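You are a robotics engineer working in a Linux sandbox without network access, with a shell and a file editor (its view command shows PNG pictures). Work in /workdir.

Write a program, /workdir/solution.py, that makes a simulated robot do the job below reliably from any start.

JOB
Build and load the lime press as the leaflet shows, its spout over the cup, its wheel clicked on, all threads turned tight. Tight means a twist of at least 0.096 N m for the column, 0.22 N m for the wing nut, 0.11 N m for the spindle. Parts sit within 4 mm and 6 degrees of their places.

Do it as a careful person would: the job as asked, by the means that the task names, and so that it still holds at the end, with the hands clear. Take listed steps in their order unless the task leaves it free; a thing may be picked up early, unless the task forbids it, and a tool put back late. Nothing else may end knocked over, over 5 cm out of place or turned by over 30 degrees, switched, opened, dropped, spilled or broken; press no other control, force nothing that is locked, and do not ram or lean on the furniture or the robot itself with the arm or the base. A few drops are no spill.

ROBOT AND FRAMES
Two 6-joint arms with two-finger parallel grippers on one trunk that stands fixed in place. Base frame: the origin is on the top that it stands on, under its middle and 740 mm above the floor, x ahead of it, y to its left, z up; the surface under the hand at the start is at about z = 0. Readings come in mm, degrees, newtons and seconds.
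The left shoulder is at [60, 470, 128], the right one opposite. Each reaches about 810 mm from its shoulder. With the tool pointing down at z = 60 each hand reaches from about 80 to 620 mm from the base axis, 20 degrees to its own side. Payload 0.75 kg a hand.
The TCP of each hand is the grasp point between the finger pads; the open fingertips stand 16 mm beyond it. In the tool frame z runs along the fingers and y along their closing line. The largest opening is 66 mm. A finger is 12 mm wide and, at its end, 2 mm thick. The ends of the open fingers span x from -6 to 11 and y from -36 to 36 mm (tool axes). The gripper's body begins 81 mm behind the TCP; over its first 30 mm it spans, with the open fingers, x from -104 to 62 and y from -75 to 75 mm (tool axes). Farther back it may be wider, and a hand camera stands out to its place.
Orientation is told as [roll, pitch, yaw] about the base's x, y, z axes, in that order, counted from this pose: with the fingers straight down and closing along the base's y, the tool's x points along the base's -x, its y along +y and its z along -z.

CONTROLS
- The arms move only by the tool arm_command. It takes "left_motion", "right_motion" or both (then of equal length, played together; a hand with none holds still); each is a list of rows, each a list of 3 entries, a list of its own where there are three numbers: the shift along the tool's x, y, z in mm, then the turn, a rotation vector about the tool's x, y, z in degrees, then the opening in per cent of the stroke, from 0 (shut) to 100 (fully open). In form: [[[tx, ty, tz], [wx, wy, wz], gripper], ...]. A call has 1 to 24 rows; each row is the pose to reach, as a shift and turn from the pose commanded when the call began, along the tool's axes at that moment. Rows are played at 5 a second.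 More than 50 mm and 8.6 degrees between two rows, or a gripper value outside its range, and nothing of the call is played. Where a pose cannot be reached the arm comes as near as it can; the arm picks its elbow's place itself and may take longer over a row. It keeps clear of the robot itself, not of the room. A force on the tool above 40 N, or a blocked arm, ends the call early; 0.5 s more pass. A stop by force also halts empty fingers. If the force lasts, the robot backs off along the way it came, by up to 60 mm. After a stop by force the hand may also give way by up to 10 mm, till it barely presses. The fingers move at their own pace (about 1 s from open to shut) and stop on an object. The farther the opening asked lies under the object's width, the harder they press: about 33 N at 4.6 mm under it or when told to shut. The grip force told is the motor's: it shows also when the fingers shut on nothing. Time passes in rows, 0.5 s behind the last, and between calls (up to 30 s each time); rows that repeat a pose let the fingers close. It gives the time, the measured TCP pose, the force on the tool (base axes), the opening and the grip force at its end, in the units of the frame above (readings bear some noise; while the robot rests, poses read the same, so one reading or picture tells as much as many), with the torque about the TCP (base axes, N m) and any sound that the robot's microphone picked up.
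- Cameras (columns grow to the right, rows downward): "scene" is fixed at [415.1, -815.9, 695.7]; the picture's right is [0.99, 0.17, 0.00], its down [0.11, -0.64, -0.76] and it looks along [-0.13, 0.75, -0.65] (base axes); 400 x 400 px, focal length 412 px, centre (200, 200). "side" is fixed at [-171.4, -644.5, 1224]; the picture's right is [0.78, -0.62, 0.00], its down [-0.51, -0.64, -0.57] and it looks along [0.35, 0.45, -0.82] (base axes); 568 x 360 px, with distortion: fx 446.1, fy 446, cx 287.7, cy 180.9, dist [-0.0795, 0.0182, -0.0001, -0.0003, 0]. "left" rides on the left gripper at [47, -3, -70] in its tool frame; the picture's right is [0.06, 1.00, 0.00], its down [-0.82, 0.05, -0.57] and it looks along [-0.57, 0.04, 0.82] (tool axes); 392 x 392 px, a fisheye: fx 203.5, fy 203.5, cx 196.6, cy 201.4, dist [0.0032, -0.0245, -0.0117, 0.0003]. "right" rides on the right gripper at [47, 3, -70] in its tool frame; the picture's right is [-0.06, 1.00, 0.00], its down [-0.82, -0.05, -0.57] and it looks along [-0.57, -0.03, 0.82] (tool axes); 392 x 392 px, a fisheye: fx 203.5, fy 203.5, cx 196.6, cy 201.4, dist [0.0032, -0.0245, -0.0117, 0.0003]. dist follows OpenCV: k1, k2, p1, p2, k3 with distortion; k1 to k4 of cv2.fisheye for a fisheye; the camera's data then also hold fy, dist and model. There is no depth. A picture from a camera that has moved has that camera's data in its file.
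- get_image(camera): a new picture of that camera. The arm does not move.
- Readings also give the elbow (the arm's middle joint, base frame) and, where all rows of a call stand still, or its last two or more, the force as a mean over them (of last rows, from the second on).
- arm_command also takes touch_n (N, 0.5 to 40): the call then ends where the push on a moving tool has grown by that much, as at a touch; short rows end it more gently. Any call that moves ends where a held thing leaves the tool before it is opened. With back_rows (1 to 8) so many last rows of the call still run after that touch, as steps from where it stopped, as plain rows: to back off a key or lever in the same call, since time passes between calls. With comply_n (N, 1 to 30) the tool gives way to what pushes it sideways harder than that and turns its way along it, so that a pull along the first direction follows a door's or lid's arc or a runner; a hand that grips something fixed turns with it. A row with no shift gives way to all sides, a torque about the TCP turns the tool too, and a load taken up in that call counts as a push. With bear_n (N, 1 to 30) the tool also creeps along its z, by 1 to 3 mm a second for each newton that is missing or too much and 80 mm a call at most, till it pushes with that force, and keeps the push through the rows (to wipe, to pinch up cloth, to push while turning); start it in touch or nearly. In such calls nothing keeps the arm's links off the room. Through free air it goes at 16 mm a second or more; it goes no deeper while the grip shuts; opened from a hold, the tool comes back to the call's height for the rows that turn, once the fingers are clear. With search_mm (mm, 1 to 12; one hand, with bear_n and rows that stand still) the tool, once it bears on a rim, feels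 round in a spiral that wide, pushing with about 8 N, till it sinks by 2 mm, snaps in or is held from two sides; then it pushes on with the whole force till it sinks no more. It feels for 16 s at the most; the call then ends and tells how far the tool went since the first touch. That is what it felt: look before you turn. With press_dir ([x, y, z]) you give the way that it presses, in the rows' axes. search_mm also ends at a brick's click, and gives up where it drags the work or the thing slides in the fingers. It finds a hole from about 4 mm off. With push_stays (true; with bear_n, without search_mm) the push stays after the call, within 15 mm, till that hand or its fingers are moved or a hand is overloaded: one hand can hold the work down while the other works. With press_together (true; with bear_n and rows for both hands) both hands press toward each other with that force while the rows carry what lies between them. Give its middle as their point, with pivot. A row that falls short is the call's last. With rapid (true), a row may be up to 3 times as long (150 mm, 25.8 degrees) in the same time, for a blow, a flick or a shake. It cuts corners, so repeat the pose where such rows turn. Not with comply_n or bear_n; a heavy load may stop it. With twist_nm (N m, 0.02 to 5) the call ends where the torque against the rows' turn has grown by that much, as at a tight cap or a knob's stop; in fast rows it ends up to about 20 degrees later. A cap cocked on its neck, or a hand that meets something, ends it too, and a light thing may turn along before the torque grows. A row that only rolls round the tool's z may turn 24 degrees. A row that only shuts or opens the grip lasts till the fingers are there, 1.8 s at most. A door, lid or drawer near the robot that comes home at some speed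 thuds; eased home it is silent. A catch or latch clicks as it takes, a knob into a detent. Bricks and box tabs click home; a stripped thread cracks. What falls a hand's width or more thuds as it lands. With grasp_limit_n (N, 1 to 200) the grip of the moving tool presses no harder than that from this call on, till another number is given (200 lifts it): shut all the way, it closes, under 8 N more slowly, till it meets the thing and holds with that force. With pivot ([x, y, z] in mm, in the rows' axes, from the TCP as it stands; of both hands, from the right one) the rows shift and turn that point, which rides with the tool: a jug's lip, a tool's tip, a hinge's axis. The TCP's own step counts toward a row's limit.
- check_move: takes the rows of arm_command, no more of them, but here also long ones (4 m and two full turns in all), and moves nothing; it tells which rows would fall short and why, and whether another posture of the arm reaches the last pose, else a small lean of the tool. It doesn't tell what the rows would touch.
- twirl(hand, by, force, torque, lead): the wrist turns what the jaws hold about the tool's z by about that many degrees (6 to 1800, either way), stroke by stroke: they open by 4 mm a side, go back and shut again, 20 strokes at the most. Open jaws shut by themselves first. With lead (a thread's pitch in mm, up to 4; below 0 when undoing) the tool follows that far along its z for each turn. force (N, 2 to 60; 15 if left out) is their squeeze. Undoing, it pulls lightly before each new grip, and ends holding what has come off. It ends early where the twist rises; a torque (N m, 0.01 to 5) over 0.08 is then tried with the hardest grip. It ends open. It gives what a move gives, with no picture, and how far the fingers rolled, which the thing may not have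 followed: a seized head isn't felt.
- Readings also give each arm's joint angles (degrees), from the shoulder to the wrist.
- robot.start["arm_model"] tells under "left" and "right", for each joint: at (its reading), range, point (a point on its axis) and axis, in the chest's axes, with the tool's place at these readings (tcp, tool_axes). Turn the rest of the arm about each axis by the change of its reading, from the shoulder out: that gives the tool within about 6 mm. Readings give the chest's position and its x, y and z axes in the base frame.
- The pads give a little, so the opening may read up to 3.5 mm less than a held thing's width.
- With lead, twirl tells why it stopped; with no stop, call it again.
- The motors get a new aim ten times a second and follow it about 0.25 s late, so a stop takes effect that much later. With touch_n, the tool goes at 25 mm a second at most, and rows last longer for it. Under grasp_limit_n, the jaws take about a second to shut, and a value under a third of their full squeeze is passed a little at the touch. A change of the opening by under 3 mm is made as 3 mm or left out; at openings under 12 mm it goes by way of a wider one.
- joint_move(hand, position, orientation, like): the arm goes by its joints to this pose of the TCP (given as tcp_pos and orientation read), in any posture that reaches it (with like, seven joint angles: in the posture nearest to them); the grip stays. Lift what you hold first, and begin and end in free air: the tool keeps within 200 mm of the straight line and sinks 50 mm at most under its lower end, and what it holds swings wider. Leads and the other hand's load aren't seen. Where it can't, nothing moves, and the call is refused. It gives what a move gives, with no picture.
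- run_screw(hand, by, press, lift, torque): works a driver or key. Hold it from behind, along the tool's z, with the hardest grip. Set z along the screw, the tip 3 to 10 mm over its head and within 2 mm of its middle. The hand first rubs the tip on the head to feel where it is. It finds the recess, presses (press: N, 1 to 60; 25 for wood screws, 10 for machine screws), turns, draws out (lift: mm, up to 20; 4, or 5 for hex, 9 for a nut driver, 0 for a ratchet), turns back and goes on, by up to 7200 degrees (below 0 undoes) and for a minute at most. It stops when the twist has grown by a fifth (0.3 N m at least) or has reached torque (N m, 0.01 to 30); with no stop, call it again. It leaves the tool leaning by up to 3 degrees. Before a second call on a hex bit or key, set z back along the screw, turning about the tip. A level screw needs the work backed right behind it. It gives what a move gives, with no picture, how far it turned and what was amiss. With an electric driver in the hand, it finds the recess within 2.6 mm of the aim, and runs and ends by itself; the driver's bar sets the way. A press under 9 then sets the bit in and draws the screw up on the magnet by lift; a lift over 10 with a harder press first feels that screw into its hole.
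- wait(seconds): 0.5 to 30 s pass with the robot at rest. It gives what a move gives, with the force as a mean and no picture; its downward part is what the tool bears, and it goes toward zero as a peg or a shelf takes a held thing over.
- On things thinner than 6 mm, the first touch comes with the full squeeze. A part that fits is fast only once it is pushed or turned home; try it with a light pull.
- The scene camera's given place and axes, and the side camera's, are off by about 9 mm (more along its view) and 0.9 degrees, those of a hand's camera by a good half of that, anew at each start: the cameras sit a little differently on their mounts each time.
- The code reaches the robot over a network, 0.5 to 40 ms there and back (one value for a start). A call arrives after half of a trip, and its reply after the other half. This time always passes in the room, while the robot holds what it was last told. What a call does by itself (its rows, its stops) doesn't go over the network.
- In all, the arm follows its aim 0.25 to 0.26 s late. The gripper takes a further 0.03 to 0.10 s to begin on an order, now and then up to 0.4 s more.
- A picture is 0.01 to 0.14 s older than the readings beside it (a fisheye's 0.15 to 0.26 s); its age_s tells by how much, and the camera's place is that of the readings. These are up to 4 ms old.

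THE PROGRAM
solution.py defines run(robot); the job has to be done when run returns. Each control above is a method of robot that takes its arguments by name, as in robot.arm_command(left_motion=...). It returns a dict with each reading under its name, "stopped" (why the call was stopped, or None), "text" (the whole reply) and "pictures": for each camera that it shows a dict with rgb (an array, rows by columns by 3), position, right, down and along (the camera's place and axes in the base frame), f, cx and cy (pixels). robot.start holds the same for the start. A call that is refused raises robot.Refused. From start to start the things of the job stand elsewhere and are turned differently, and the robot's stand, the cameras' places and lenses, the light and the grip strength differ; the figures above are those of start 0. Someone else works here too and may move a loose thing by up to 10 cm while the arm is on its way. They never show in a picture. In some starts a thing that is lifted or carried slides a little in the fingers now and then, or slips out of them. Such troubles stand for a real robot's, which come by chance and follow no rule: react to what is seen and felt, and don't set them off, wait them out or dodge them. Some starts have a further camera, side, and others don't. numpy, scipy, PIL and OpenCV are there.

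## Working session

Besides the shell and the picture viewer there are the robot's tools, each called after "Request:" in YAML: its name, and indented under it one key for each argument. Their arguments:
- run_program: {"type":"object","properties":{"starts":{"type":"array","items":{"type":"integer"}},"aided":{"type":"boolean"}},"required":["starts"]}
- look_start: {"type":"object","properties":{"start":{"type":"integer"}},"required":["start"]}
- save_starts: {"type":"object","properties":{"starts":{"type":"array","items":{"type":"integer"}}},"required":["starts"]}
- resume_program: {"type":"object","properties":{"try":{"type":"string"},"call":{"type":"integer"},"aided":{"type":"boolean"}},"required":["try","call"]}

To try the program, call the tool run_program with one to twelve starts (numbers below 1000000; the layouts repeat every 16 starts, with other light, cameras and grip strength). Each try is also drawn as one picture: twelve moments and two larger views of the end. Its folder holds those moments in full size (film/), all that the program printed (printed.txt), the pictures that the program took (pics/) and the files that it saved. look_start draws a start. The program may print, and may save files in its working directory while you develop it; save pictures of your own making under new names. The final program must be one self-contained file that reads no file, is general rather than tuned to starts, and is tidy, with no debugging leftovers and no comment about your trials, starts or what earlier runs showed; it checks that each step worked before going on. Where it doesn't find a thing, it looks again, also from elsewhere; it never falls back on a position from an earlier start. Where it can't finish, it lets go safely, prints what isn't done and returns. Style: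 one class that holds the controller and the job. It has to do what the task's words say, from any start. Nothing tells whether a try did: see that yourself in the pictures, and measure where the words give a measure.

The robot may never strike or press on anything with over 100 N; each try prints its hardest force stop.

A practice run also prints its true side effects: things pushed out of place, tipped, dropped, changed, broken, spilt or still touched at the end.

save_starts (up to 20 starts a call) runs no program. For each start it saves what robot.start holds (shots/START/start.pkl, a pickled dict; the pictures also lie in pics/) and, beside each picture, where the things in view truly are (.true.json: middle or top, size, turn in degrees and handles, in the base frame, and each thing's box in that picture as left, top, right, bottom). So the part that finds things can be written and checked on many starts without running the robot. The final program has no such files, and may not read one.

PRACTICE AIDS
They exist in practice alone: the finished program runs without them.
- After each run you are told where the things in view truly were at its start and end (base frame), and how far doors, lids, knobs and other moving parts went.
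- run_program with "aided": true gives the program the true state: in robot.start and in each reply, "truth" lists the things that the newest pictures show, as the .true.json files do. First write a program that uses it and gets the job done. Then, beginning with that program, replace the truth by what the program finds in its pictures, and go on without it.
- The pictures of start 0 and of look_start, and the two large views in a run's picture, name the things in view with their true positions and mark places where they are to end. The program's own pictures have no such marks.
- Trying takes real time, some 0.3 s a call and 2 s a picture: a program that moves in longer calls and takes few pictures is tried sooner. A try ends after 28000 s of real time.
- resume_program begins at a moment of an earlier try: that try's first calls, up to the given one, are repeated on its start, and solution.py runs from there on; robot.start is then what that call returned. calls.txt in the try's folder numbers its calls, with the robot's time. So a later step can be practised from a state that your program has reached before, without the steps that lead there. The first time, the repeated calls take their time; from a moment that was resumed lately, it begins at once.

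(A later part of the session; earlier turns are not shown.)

View /workdir/v/s0_scene.png

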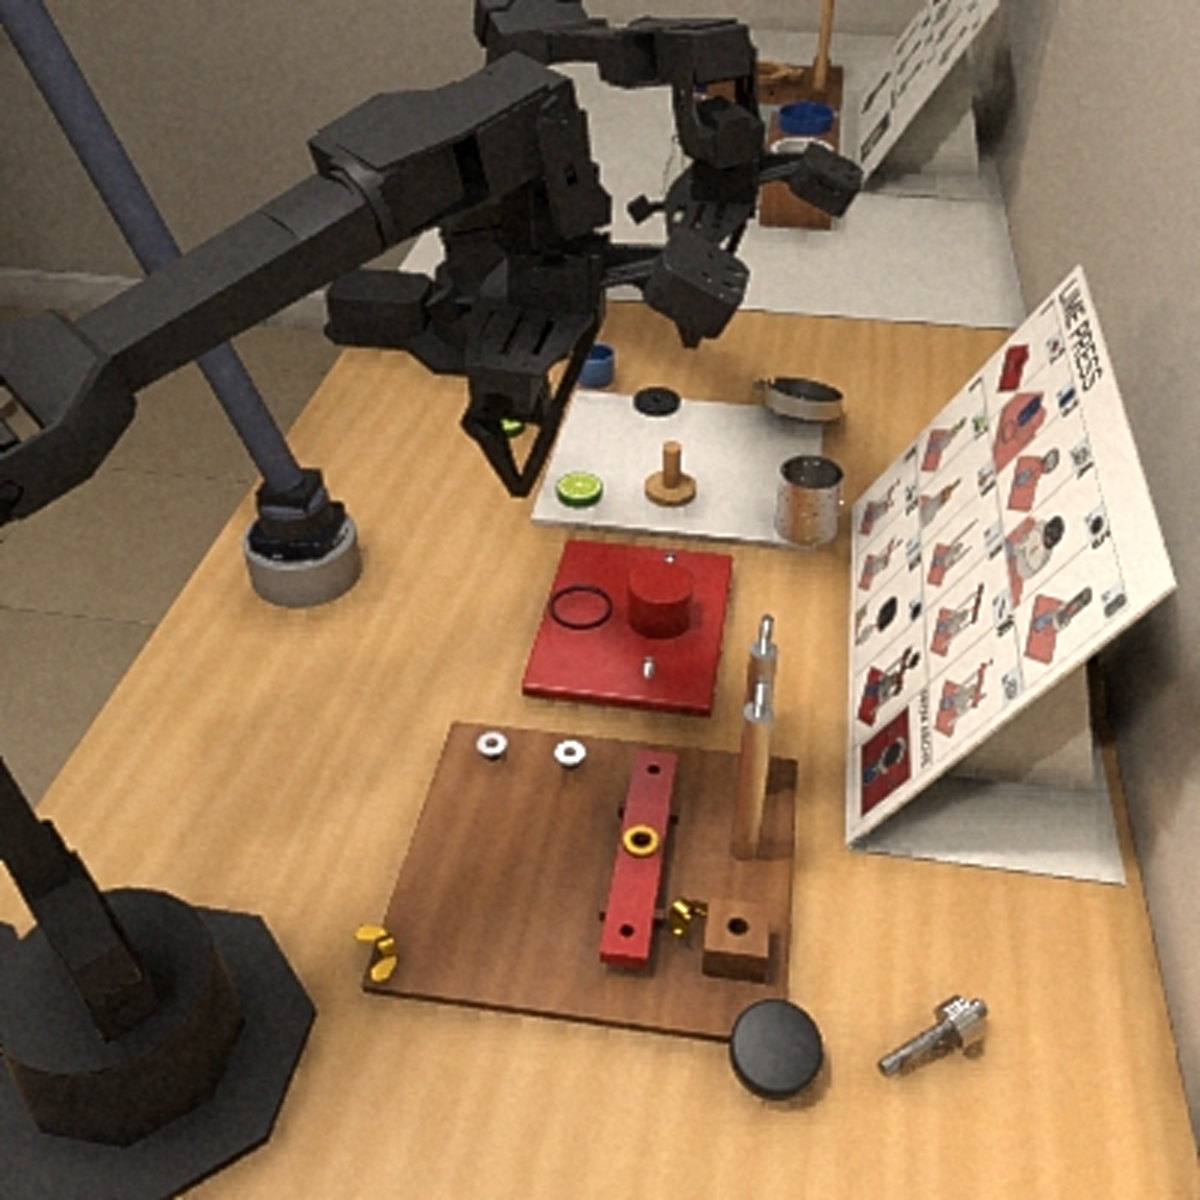

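View /workdir/v/s0_left.png

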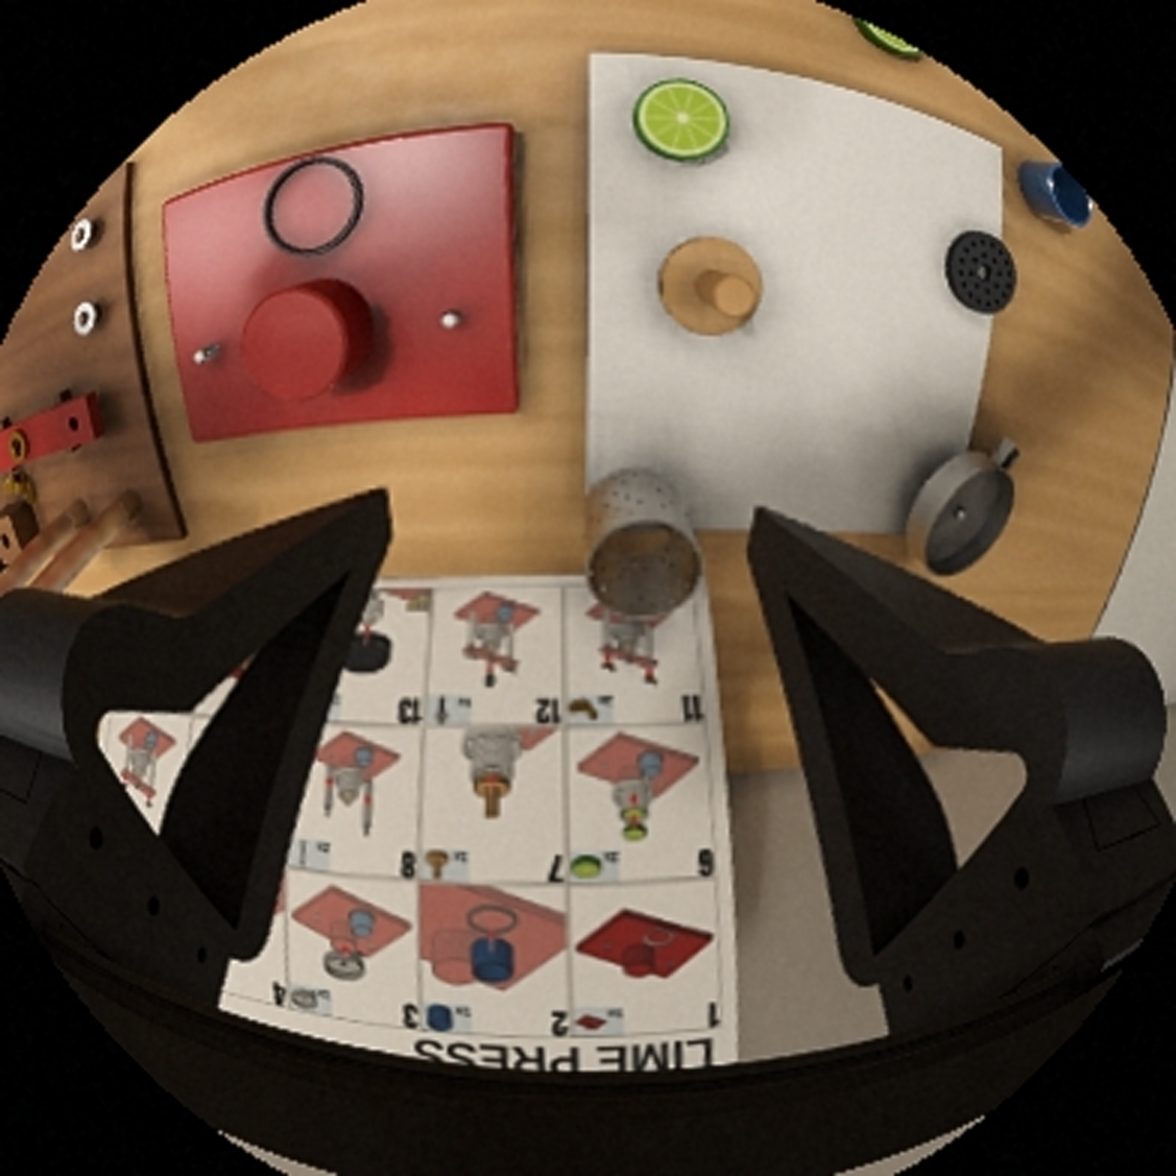

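View /workdir/v/s0_right.png

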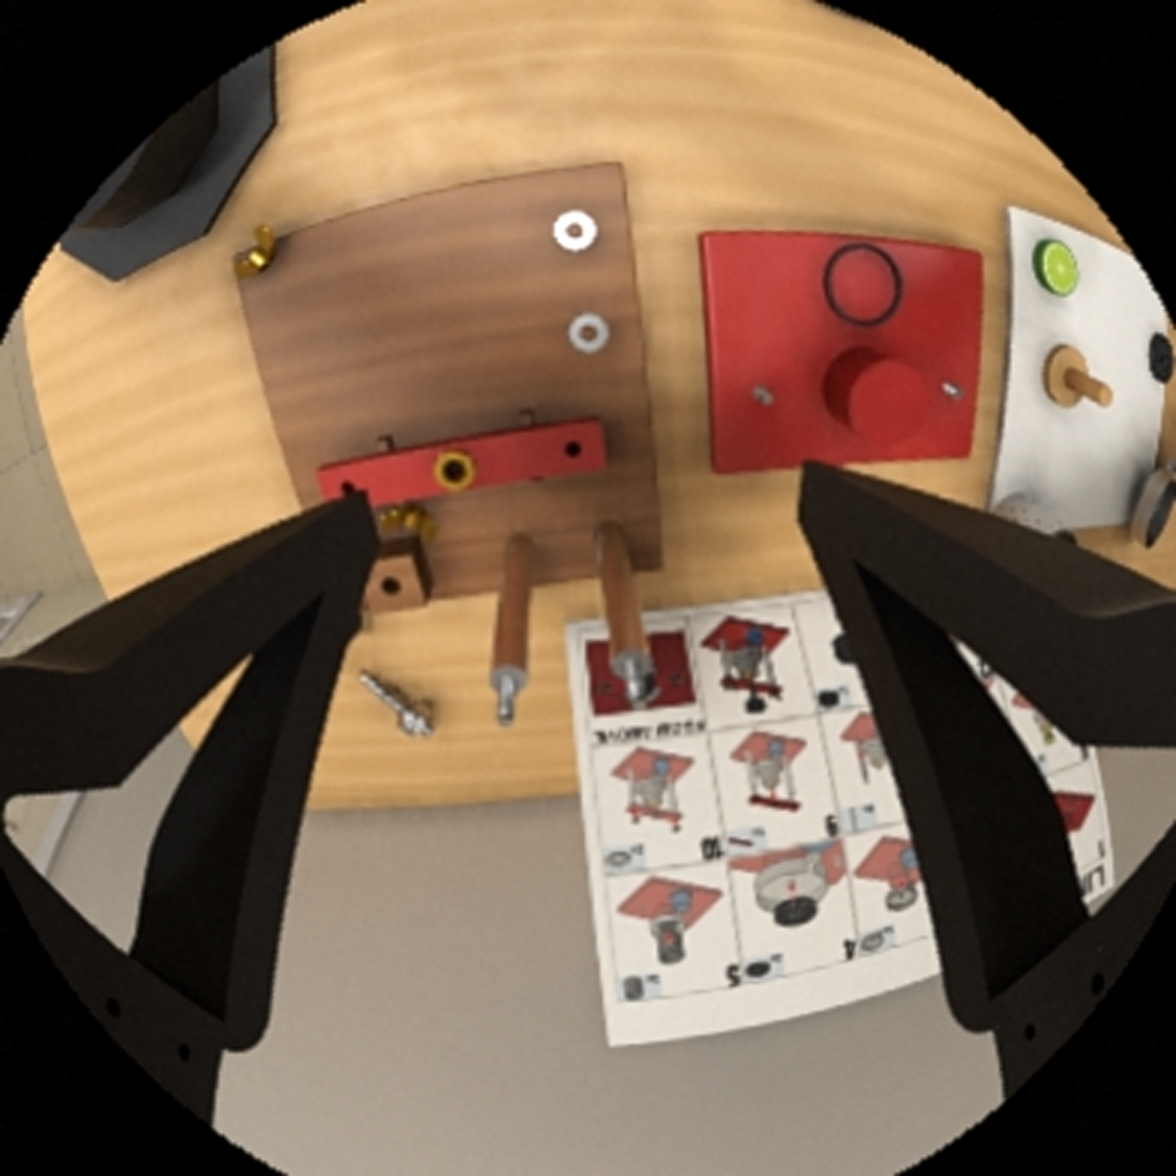

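```bash
cd /workdir; python3 -c "
import pickle,cv2,numpy as np
for c in ['scene','left','right']:
  ims=[]
  for s in range(16):
    d=pickle.load(open(f'shots/{s}/start.pkl','rb'))
    p=d['pictures'][c]
    im=cv2.resize(p['rgb'][:,:,::-1],(480,480),interpolation=cv2.INTER_CUBIC)
    cv2.putText(im,str(s),(5,25),0,0.9,(0,255,255),2)
    ims.append(im)
  cv2.imwrite(f'v/all_{c}.png',np.vstack([np.hstack(ims[i*4:i*4+4]) for i in range(4)]))
for s in range(16):
    d=pickle.load(open(f'shots/{s}/start.pkl','rb'))
    print(s,list(d['pictures']),d['left_tcp_pos'],d['right_tcp_pos'],d['left_orientation'],d['chest position'],d['arm_model']['left']['point'][1],d['arm_model']['right']['point'][1],d['pictures']['scene']['position'],d['pictures']['scene']['f'],d['pictures']['left']['f'],d['pictures']['left']['rgb'].shape,d['pictures']['left']['dist'])
"
```

```text
0 ['scene', 'right', 'left', 'side'] [339.4, 97.6, 243.0] [278.1, -219.3, 303.4] [1.0, 0.8, -0.4] [0.0, 0.0, 128.1] [60.0, 470.0, 0.0] [60.0, -470.0, 0.0] [ 415.1 -815.9  695.7] 412.3 203.5 (392, 392, 3) [ 0.0032 -0.0245 -0.0117  0.0003]
1 ['scene', 'right', 'left', 'side'] [341.6, 84.7, 217.8] [327.3, -130.5, 260.6] [1.0, 0.8, -0.4] [-0.1, 0.1, 128.0] [60.0, 470.0, 0.0] [60.0, -470.0, 0.0] [ 114.5 -596.3  815.5] 429.8 203.5 (392, 392, 3) [ 0.0032 -0.0245 -0.0117  0.0003]
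2 ['scene', 'right', 'left', 'side'] [336.2, 108.8, 259.4] [352.0, -224.3, 219.4] [1.1, 0.8, -0.3] [-0.1, 0.0, 127.9] [60.0, 470.0, 0.0] [60.0, -470.0, 0.0] [  303.2 -1098.7  1475. ] 549.5 203.5 (392, 392, 3) [ 0.0032 -0.0245 -0.0117  0.0003]
3 ['scene', 'right', 'left', 'side'] [326.7, 132.7, 218.9] [314.1, -160.7, 219.1] [0.9, 0.8, -0.4] [-0.1, -0.0, 127.9] [60.0, 470.0, 0.0] [60.0, -470.0, 0.0] [ 445.5 -759.6 1195.6] 524.8 203.5 (392, 392, 3) [ 0.0032 -0.0245 -0.0117  0.0003]
4 ['scene', 'right', 'left', 'side'] [313.8, 163.8, 261.4] [282.6, -47.9, 217.3] [0.9, 0.8, -0.3] [-0.1, -0.1, 127.9] [60.0, 470.0, 0.0] [60.0, -470.0, 0.0] [ 537.5 -653.3 1138.7] 542.6 203.5 (392, 392, 3) [ 0.0032 -0.0245 -0.0117  0.0003]
5 ['scene', 'right', 'left', 'side'] [332.4, 119.4, 244.8] [323.5, -139.2, 242.5] [1.0, 0.8, -0.4] [-0.0, -0.0, 128.0] [60.0, 470.0, 0.0] [60.0, -470.0, 0.0] [ 551.  -658.6  811.2] 376.2 203.5 (392, 392, 3) [ 0.0032 -0.0245 -0.0117  0.0003]
6 ['scene', 'right', 'left', 'side'] [322.0, 146.1, 219.1] [328.4, -128.1, 264.8] [1.0, 0.7, -0.2] [-0.0, 0.1, 128.1] [60.0, 470.0, 0.0] [60.0, -470.0, 0.0] [ 562.   859.4 1154.4] 549.5 203.5 (392, 392, 3) [ 0.0032 -0.0245 -0.0117  0.0003]
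7 ['scene', 'right', 'left', 'side'] [349.8, 40.5, 217.3] [350.7, -367.1, 253.9] [1.0, 0.7, -0.5] [-0.2, -0.1, 128.0] [60.0, 470.0, 0.0] [60.0, -470.0, 0.0] [ -525.1 -1045.6  1196.8] 549.5 203.5 (392, 392, 3) [ 0.0032 -0.0245 -0.0117  0.0003]
8 ['scene', 'right', 'left', 'side'] [324.8, 139.1, 218.8] [325.1, -134.5, 218.9] [0.8, 0.8, -0.3] [0.2, -0.1, 128.0] [60.0, 470.0, 0.0] [60.0, -470.0, 0.0] [604.2 725.  671.3] 402.8 203.5 (392, 392, 3) [ 0.0032 -0.0245 -0.0117  0.0003]
9 ['scene', 'right', 'left', 'side'] [337.6, 102.1, 217.9] [377.4, -285.3, 264.4] [1.0, 0.8, -0.2] [-0.2, -0.2, 128.1] [60.0, 470.0, 0.0] [60.0, -470.0, 0.0] [-474.6  993.4 1238.5] 549.5 203.5 (392, 392, 3) [ 0.0032 -0.0245 -0.0117  0.0003]
10 ['scene', 'right', 'left', 'side'] [349.8, 40.8, 216.9] [313.0, -319.5, 259.0] [1.1, 0.8, -0.4] [0.1, 0.2, 128.2] [60.0, 470.0, 0.0] [60.0, -470.0, 0.0] [-520.3  697.2 1419.2] 549.5 203.5 (392, 392, 3) [ 0.0032 -0.0245 -0.0117  0.0003]
11 ['scene', 'right', 'left', 'side'] [339.8, 93.3, 218.4] [313.0, -161.5, 219.1] [1.0, 0.8, -0.4] [0.2, -0.0, 128.0] [60.0, 470.0, 0.0] [60.0, -470.0, 0.0] [ 659.6 -950.7  896.2] 549.5 203.5 (392, 392, 3) [ 0.0032 -0.0245 -0.0117  0.0003]
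12 ['scene', 'right', 'left', 'side'] [343.0, 79.6, 217.7] [394.9, -471.6, 213.9] [1.0, 0.8, -0.4] [-0.0, -0.2, 128.0] [60.0, 470.0, 0.0] [60.0, -470.0, 0.0] [   6.5 -674.7  785.9] 408.8 203.5 (392, 392, 3) [ 0.0032 -0.0245 -0.0117  0.0003]
13 ['scene', 'right', 'left', 'side'] [320.2, 149.4, 250.1] [278.0, -73.5, 263.2] [0.9, 0.8, -0.3] [-0.0, -0.1, 128.0] [60.0, 470.0, 0.0] [60.0, -470.0, 0.0] [ 249.4 -666.8  695.6] 439.9 203.5 (392, 392, 3) [ 0.0032 -0.0245 -0.0117  0.0003]
14 ['scene', 'right', 'left', 'side'] [349.1, 47.2, 217.4] [301.8, -290.4, 329.3] [1.2, 0.8, -0.4] [-0.0, 0.0, 128.0] [60.0, 470.0, 0.0] [60.0, -470.0, 0.0] [ 394.6 -841.2  630.4] 435.6 203.5 (392, 392, 3) [ 0.0032 -0.0245 -0.0117  0.0003]
15 ['scene', 'right', 'left', 'side'] [270.2, 102.2, 277.6] [317.5, -152.1, 218.9] [1.1, 0.6, -0.3] [-0.0, 0.2, 128.0] [60.0, 470.0, 0.0] [60.0, -470.0, 0.0] [ 104.9 -569.   828.7] 419.2 203.5 (392, 392, 3) [ 0.0032 -0.0245 -0.0117  0.0003]
```

View /workdir/v/all_scene.png

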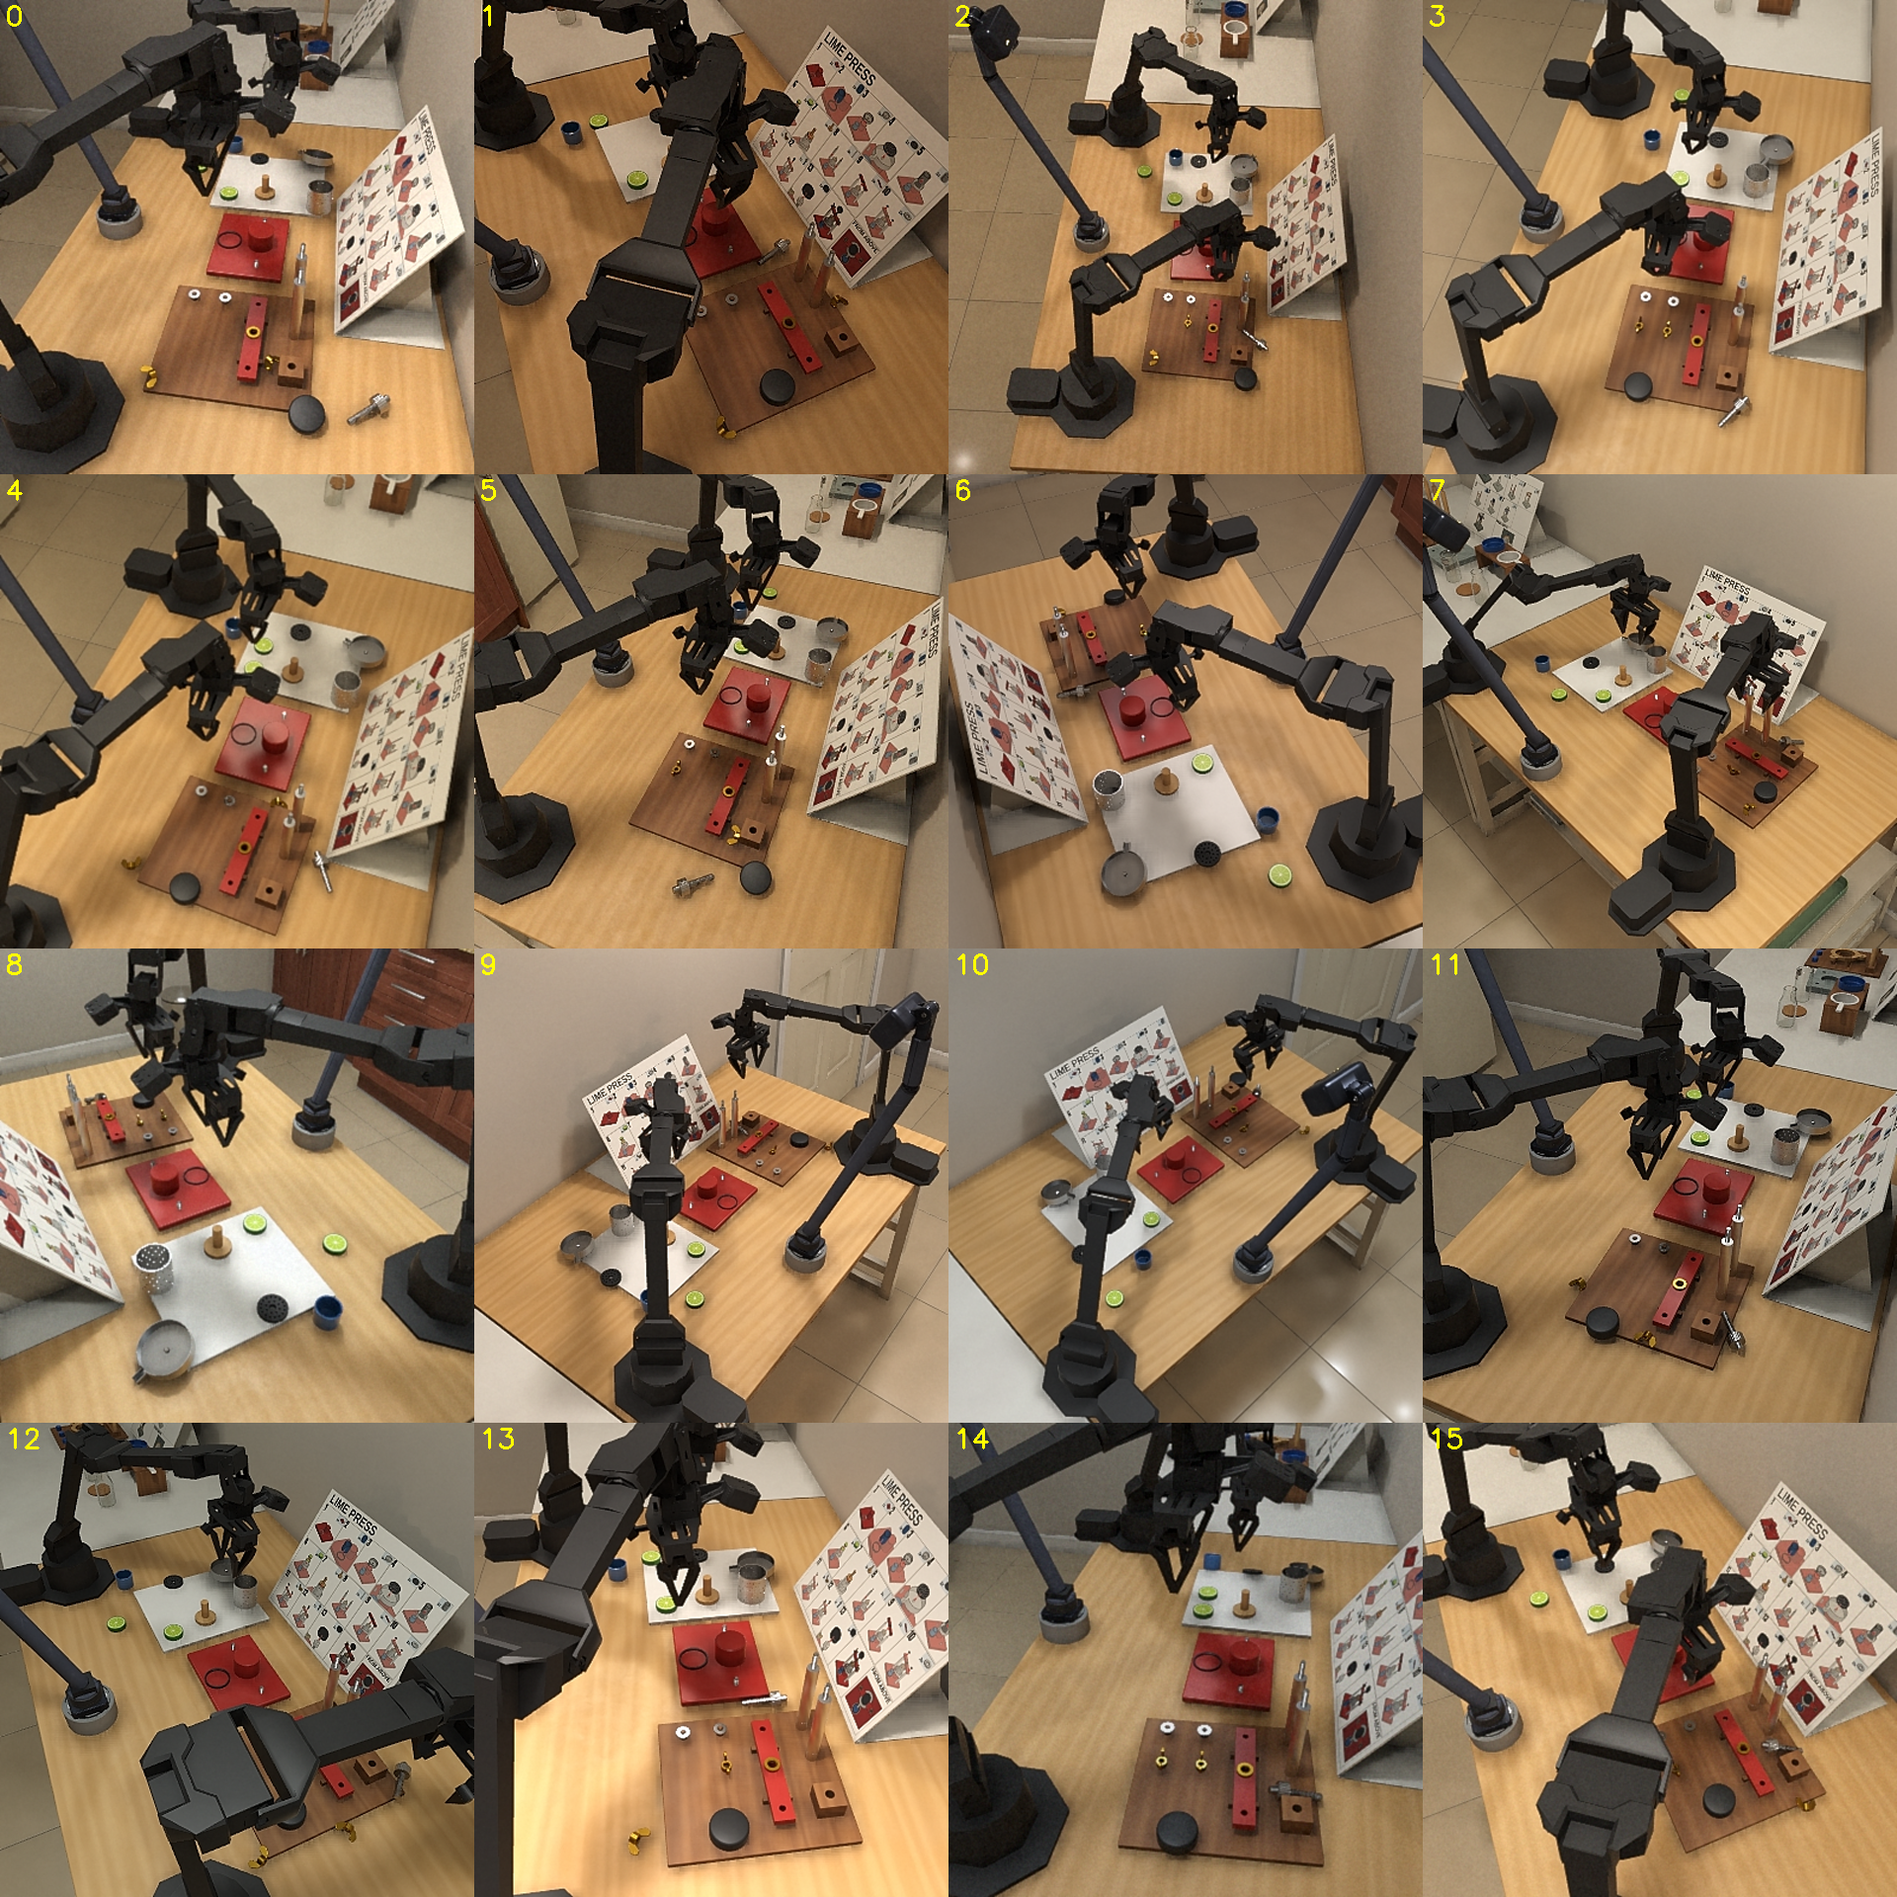

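View /workdir/v/all_right.png

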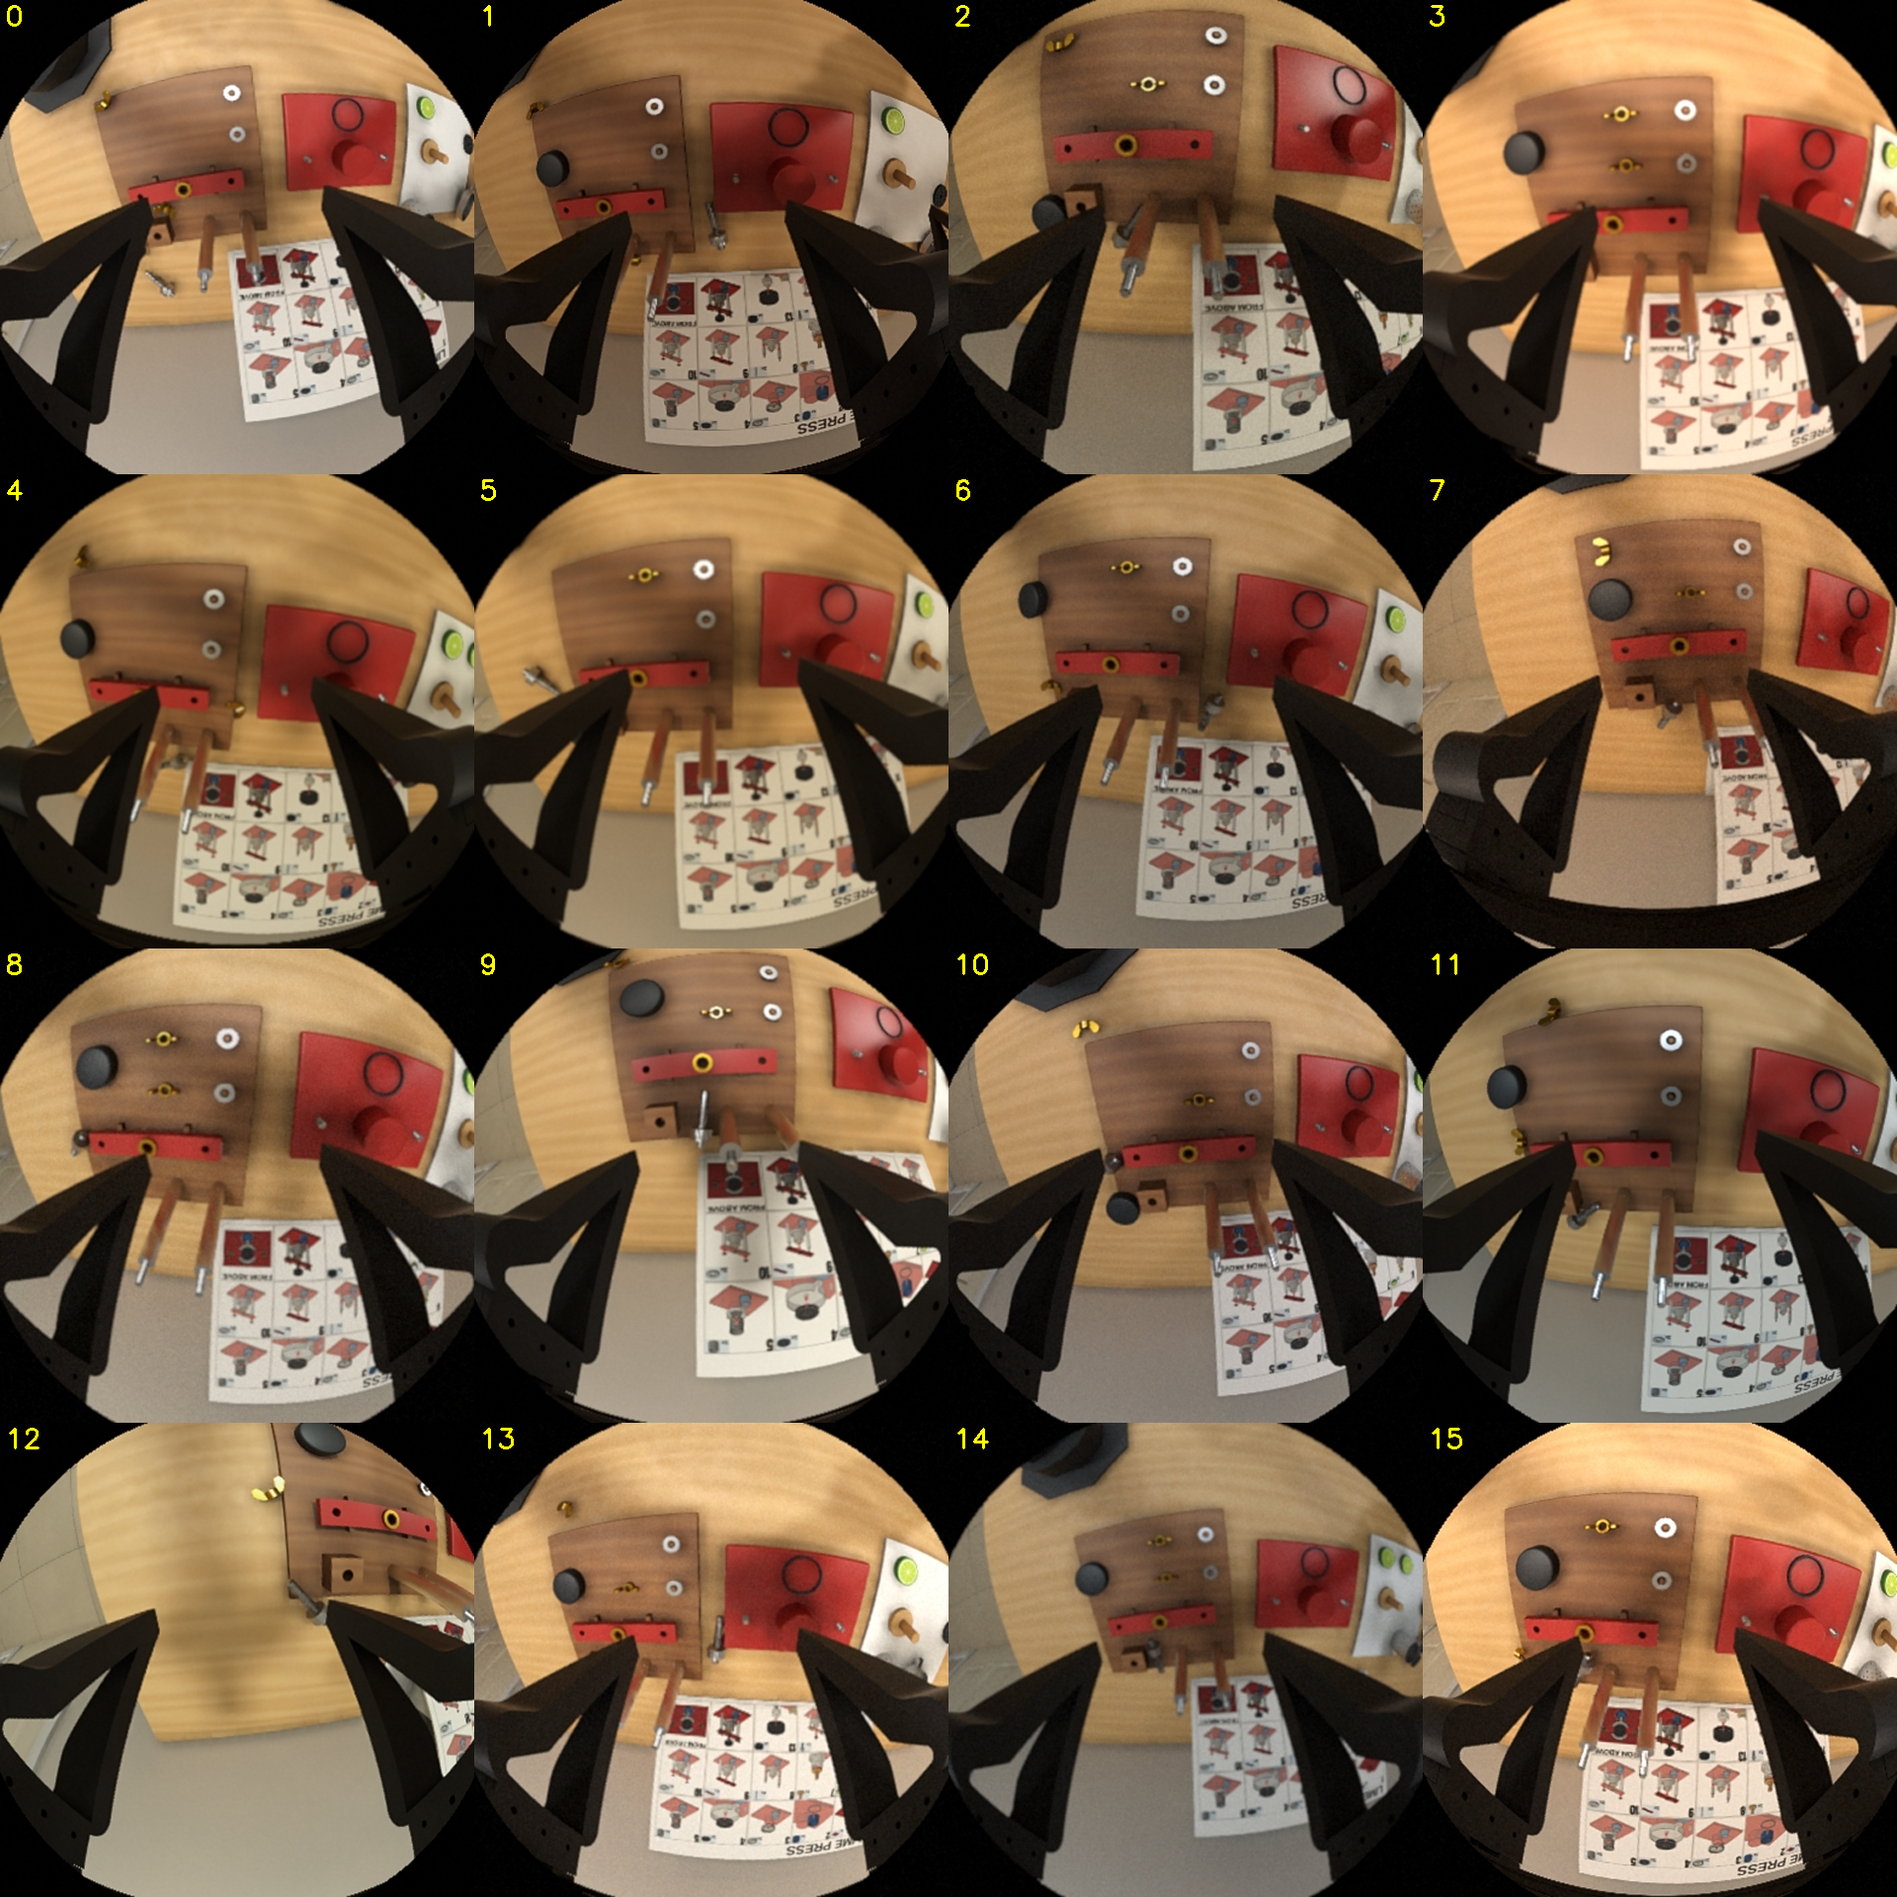

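```bash
cd /workdir
cat > solution.py <<'E'
import numpy as np, pickle, time
from scipy.spatial.transform import Rotation as Rot
R0=np.diag([-1.,1,-1])
def rpy(o): return Rot.from_euler('xyz',o,degrees=True).as_matrix()@R0
class C:
    def __init__(s,robot):
        s.r=robot; s.last=robot.start; s.g={'left':100,'right':100}; s.log=[]
    def pose(s,h): return np.array(s.last[h+'_tcp_pos']),rpy(s.last[h+'_orientation'])
    def move(s,h,p,R,step=40,**kw):
        p0,Ra=s.pose(h)
        d=Ra.T@(np.array(p)-p0); w=Rot.from_matrix(Ra.T@R).as_rotvec(degrees=True)
        n=int(max(1,np.ceil(np.linalg.norm(d)/step),np.ceil(np.linalg.norm(w)/8)))
        rows=[[list(map(float,d*i/n)),list(map(float,w*i/n)),s.g[h]] for i in range(1,n+1)]
        t=time.time()
        s.last=s.r.arm_command(**{h+'_motion':rows},**kw)
        print('move',h,p,'->',s.last[h+'_tcp_pos'],s.last[h+'_orientation'],s.last['stopped'],list(s.last.get('pictures',{})),round(time.time()-t,2),s.last['time'])
    def pic(s,c,tag):
        t=time.time()
        r=s.r.get_image(camera=c)
        print('pic',round(time.time()-t,2),list(r))
        s.log.append((tag,r,{k:v for k,v in s.last.items() if k!='pictures'}))
def run(robot):
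    c=C(robot)
    print([a for a in dir(robot) if not a.startswith('_')])
    print(robot.start.get('truth'))
    c.move('right',[278,-350,300],rpy([0,0,0]))
    print(c.last['text'])
    for i,(x,y,z) in enumerate([(500,110,230),(500,20,230),(500,-60,240),(450,-60,160),(450,20,160),(450,110,160)]):
        c.move('left',[x,y,z],rpy([0,0,0]))
        c.move('left',[x,y,z],rpy([0,0,0]))
        c.pic('left',f'leaf{i}')
    print(c.log[-1][1]['text'])
    c.move('left',[300,300,260],rpy([0,0,0]))
    for i,(x,y,z) in enumerate([(490,-150,260),(490,-90,260),(350,-110,200),(455,-110,190)]):
        c.move('right',[x,y,z],rpy([0,0,0]))
        c.move('right',[x,y,z],rpy([0,0,0]))
        c.pic('right',f'leafr{i}')
    pickle.dump(c.log,open('log.pkl','wb'))
E
python3 - <<'E'
import pickle,numpy as np
d=pickle.load(open('/workdir/shots/0/start.pkl','rb'))
def ray(p,u,v): 
    r=p['along']+p['right']*(u-p['cx'])/p['f']+p['down']*(v-p['cy'])/p['f']; return r
p=d['pictures']['scene']
for u,v in [(847,845),(852,500),(1122,880)]:
    r=ray(p,u/3,v/3); print(p['position']-r*p['position'][2]/r[2])
for u,v,y in [(1177,583,-235),(1080,265,160)]:
    r=ray(p,u/3,v/3); print(p['position']+r*(y-p['position'][1])/r[1])
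E
```

```text
[ 491.86167989 -243.0337404     0.        ]
[487.59466866 176.43909881   0.        ]
[ 678.21810007 -241.07011022    0.        ]
[ 641.82708848 -235.          254.14032975]
[633.61392723 160.         259.91069336]
```

Request:
run_program:
  starts: [0]
  aided: true

```text
start 0: the program ran to its end; ended at 22 s after 32 calls; force stops 0; side effects: none; picture: runs/002_start0/film.png
truly, at the start (base frame, mm): red press base middle [306.0, -30.0, 30.0], turned -90.0 degrees; blue juice cup middle [201.0, 385.0, 18.0], turned -132.0 degrees; juice pan middle [424.0, 347.0, 21.0], turned -123.0 degrees; black drain disc middle [278.0, 328.0, 14.0], turned -166.0 degrees; steel basket middle [445.0, 132.0, 41.0], turned 180.0 degrees; lime slice middle [122.0, 271.0, 6.0], turned -13.0 degrees; lime slice middle [226.0, 148.0, 16.0], turned 130.0 degrees; wooden plunger middle [313.0, 165.0, 38.0], turned -90.0 degrees; red crossbar middle [349.0, -286.0, 31.0], turned -89.0 degrees; washer middle [282.0, -199.0, 22.0], turned -89.0 degrees; washer middle [222.0, -200.0, 22.0], turned -89.0 degrees; column middle [418.0, -201.0, 94.0], turned -89.0 degrees; wing nut middle [387.0, -327.0, 18.0], turned 55.0 degrees; column middle [418.0, -260.0, 94.0], turned -89.0 degrees; wing nut middle [192.0, -387.0, 18.0], turned -53.0 degrees; spindle middle [544.0, -387.0, 12.0], turned -58.0 degrees
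truly, at the end (base frame, mm): red press base middle [306.0, -30.0, 30.0], turned -90.0 degrees; blue juice cup middle [201.0, 385.0, 18.0], turned -132.0 degrees; juice pan middle [424.0, 347.0, 21.0], turned -123.0 degrees; black drain disc middle [278.0, 328.0, 14.0], turned -166.0 degrees; steel basket middle [445.0, 132.0, 41.0], turned 180.0 degrees; lime slice middle [122.0, 271.0, 6.0], turned -13.0 degrees; lime slice middle [226.0, 148.0, 16.0], turned 130.0 degrees; wooden plunger middle [313.0, 165.0, 38.0], turned -90.0 degrees; red crossbar middle [349.0, -286.0, 31.0], turned -89.0 degrees; washer middle [282.0, -199.0, 22.0], turned -89.0 degrees; washer middle [222.0, -200.0, 22.0], turned -89.0 degrees; column middle [418.0, -201.0, 94.0], turned -89.0 degrees; wing nut middle [387.0, -327.0, 18.0], turned 55.0 degrees; column middle [418.0, -260.0, 94.0], turned -89.0 degrees; wing nut middle [192.0, -387.0, 18.0], turned -53.0 degrees; spindle middle [544.0, -387.0, 12.0], turned -58.0 degrees
ition: [0.0, 0.0, 128.1]
chest axes: [[1.0, 0.0, 0.0], [0.0, 1.0, 0.0], [0.0, 0.0, 1.0]]
move left [500, 110, 230] -> [428.5, 105.2, 238.1] [0.3, 0.5, 0.1] None [] 0.86 2.5
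move left [500, 110, 230] -> [429.2, 105.0, 237.6] [0.3, 0.4, -0.1] None [] 0.54 3.2
pic 0.39 ['stopped', 'text', 'taken', 'truth', 'pictures']
move left [500, 20, 230] -> [429.5, 105.2, 237.2] [0.3, 0.4, -0.1] None [] 0.54 3.9
move left [500, 20, 230] -> [430.1, 104.8, 236.0] [0.4, 0.4, -0.1] None [] 0.57 4.6
pic 0.35 ['stopped', 'text', 'taken', 'truth', 'pictures']
move left [500, -60, 240] -> [430.2, 104.3, 235.3] [0.4, 0.4, -0.1] None [] 0.55 5.4
move left [500, -60, 240] -> [430.2, 104.3, 235.3] [0.4, 0.4, -0.1] None [] 0.63 6.1
pic 0.33 ['stopped', 'text', 'taken', 'truth', 'pictures']
move left [450, -60, 160] -> [430.5, 104.0, 234.6] [0.4, 0.4, -0.1] None [] 0.54 6.8
move left [450, -60, 160] -> [431.5, 103.3, 232.9] [0.4, 0.4, -0.1] None [] 0.58 7.5
pic 0.37 ['stopped', 'text', 'taken', 'truth', 'pictures']
move left [450, 20, 160] -> [433.3, 101.3, 229.3] [0.2, 0.2, -0.1] None [] 0.58 8.2
move left [450, 20, 160] -> [433.3, 97.6, 225.7] [0.1, 0.1, -0.1] None [] 0.54 9.0
pic 0.38 ['stopped', 'text', 'taken', 'truth', 'pictures']
move left [450, 110, 160] -> [449.0, 104.5, 147.5] [0.9, 0.9, 0.1] None [] 0.77 10.0
move left [450, 110, 160] -> [448.7, 109.2, 159.5] [-0.2, 0.0, 0.0] None [] 0.65 10.9
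pic 0.44 ['stopped', 'text', 'taken', 'truth', 'pictures']
taken
move left [300, 300, 260] -> [298.2, 302.8, 264.3] [-1.3, -0.9, -0.3] None [] 1.56 13.0
move right [490, -150, 260] -> [467.2, -174.5, 258.9] [-0.6, 1.0, 0.0] None [] 1.67 15.2
move right [490, -150, 260] -> [467.8, -174.1, 265.8] [0.3, -0.2, 0.0] None [] 0.73 16.2
pic 0.43 ['stopped', 'text', 'taken', 'truth', 'pictures']
move right [490, -90, 260] -> [467.0, -173.9, 262.6] [-0.2, 0.5, 0.0] None [] 0.56 17.0
move right [490, -90, 260] -> [467.2, -173.0, 261.2] [-0.3, 0.5, 0.0] None [] 0.53 17.7
pic 0.35 ['stopped', 'text', 'taken', 'truth', 'pictures']
move right [350, -110, 200] -> [350.0, -106.3, 195.1] [-0.5, 0.1, 0.4] None [] 1.05 19.2
move right [350, -110, 200] -> [349.0, -108.9, 199.5] [-0.1, -0.4, 0.3] None [] 0.53 19.9
pic 0.36 ['stopped', 'text', 'taken', 'truth', 'pictures']
move right [455, -110, 190] -> [455.3, -112.9, 198.7] [0.9, -0.4, -0.9] None [] 0.87 21.2
move right [455, -110, 190] -> [456.2, -111.9, 192.4] [0.5, 0.0, -0.4] None [] 0.53 21.9
pic 0.41 ['stopped', 'text', 'taken', 'truth', 'pictures']
```

```bash
cd /workdir; ls -R runs/002_start0 | head -70; head -c 1500 runs/002_start0/printed.txt; echo; grep -n "time:" -A22 runs/002_start0/printed.txt | cut -c1-200 | head -40; head -20 runs/002_start0/calls.txt | cut -c1-300
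```

```text
runs/002_start0:
calls.txt
film
film.png
log.pkl
pics
printed.txt
solution.py

runs/002_start0/film:
00_0s.png
01_0s.png
02_5s.png
03_5s.png
04_11s.png
05_11s.png
06_16s.png
07_16s.png
08_22s.png
09_22s.png
10_22s.png
11_22s.png

runs/002_start0/pics:
000_left.json
000_left.png
000_right.json
000_right.png
000_scene.json
000_scene.png
000_side.json
000_side.png
004_left.json
004_left.png
007_left.json
007_left.png
011_left.json
011_left.png
014_left.json
014_left.png
017_left.json
017_left.png
021_left.json
021_left.png
026_right.json
026_right.png
029_right.json
029_right.png
032_right.json
032_right.png
036_right.json
036_right.png
['Refused', 'start']
[{'name': 'red press base', 'centre': [306.0, -30.0, 30.0], 'size': [200.0, 155.0, 60.0], 'yaw': -90.0, 'tilt': 0, 'foot_top_z': [0.0, 60.0]}, {'name': 'blue juice cup', 'centre': [201.0, 385.0, 18.0], 'size': [44.0, 44.0, 36.0], 'yaw': -132.0, 'tilt': 0, 'foot_top_z': [0.0, 36.0]}, {'name': 'juice pan', 'centre': [424.0, 347.0, 21.0], 'size': [84.0, 102.0, 27.0], 'yaw': -123.0, 'tilt': 16, 'foot_top_z': [-5.0, 47.0]}, {'name': 'black drain disc', 'centre': [278.0, 328.0, 14.0], 'size': [51.0, 51.0, 8.0], 'yaw': -166.0, 'tilt': 0, 'foot_top_z': [10.0, 18.0]}, {'name': 'steel basket', 'centre': [445.0, 132.0, 41.0], 'size': [59.0, 59.0, 62.0], 'yaw': 180.0, 'tilt': 0, 'foot_top_z': [10.0, 72.0]}, {'name': 'lime slice', 'centre': [122.0, 271.0, 6.0], 'size': [46.0, 46.0, 12.0], 'yaw': -13.0, 'tilt': 0, 'foot_top_z': [0.0, 12.0]}, {'name': 'lime slice', 'centre': [226.0, 148.0, 16.0], 'size': [46.0, 46.0, 12.0], 'yaw': 130.0, 'tilt': 0, 'foot_top_z': [10.0, 22.0]}, {'name': 'wooden plunger', 'centre': [313.0, 165.0, 38.0], 'size': [51.0, 51.0, 56.0], 'yaw': -90.0, 'tilt': 0, 'foot_top_z': [10.0, 66.0]}, {'name':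 'red crossbar', 'centre': [349.0, -286.0, 31.0], 'size': [176.0, 30.0, 18.0], 'yaw': -89.0, 'tilt': 0, 'foot_top_z': [22.0, 40.0]}, {'name': 'washer', 'centre': [282.0, -199.0, 22.0], 'size': [22.0, 22.0, 3.0], 'yaw': -89.0, 'tilt': 0, 'foot_top_z': [20.0, 23.0]}, {'name': 'washer', 'centre': [222.0, -200.0, 22.0], 'size': [22.0, 22.0, 3.0], 'yaw': -
4:time: 1.4
5-left_tcp_pos: [339.0, 97.1, 242.8]
6-left_orientation: [0.9, 0.9, -0.4]
7-left_ft_force: [0.0, -0.5, 0.6]
8-left_moment: [0.0, 0.03, 0.0]
9-left_grip_width: 65.9
10-left_grip_force: 0.0
11-left_joint angles: [53.1, 24.2, 0.0, 53.2, 0.2, 103.9, 52.7]
12-left_elbow: [166.0, 327.9, 377.1]
13-right_tcp_pos: [278.5, -348.8, 300.6]
14-right_orientation: [0.1, 0.0, -0.2]
15-right_ft_force: [1.9, 1.6, 3.2]
16-right_moment: [-0.02, -0.01, -0.02]
17-right_grip_width: 65.9
18-right_grip_force: 0.1
19-right_joint angles: [28.9, -19.2, 0.0, 95.8, 0.1, 103.3, 29.1]
20-right_elbow: [23.0, -490.1, 430.9]
21-right joints allow a turn about the tool's z of: [140.0, -200.0]
22-chest position: [0.0, 0.0, 128.1]
23-chest axes: [[1.0, 0.0, 0.0], [0.0, 1.0, 0.0], [0.0, 0.0, 1.0]]
24-move left [500, 110, 230] -> [428.5, 105.2, 238.1] [0.3, 0.5, 0.1] None [] 0.86 2.5
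25-move left [500, 110, 230] -> [429.2, 105.0, 237.6] [0.3, 0.4, -0.1] None [] 0.54 3.2
26-pic 0.39 ['stopped', 'text', 'taken', 'truth', 'pictures']
1 1.4 s arm_command
2 2.5 s arm_command
3 3.2 s arm_command
4 3.2 s get_image
5 3.9 s arm_command
6 4.6 s arm_command
7 4.6 s get_image
8 5.4 s arm_command
9 6.1 s arm_command
10 6.1 s get_image
11 6.8 s arm_command
12 7.5 s arm_command
13 7.5 s get_image
14 8.2 s arm_command
15 9.0 s arm_command
16 9.0 s get_image
17 10.0 s arm_command
18 10.9 s arm_command
19 10.9 s get_image
20 13.0 s arm_command
```

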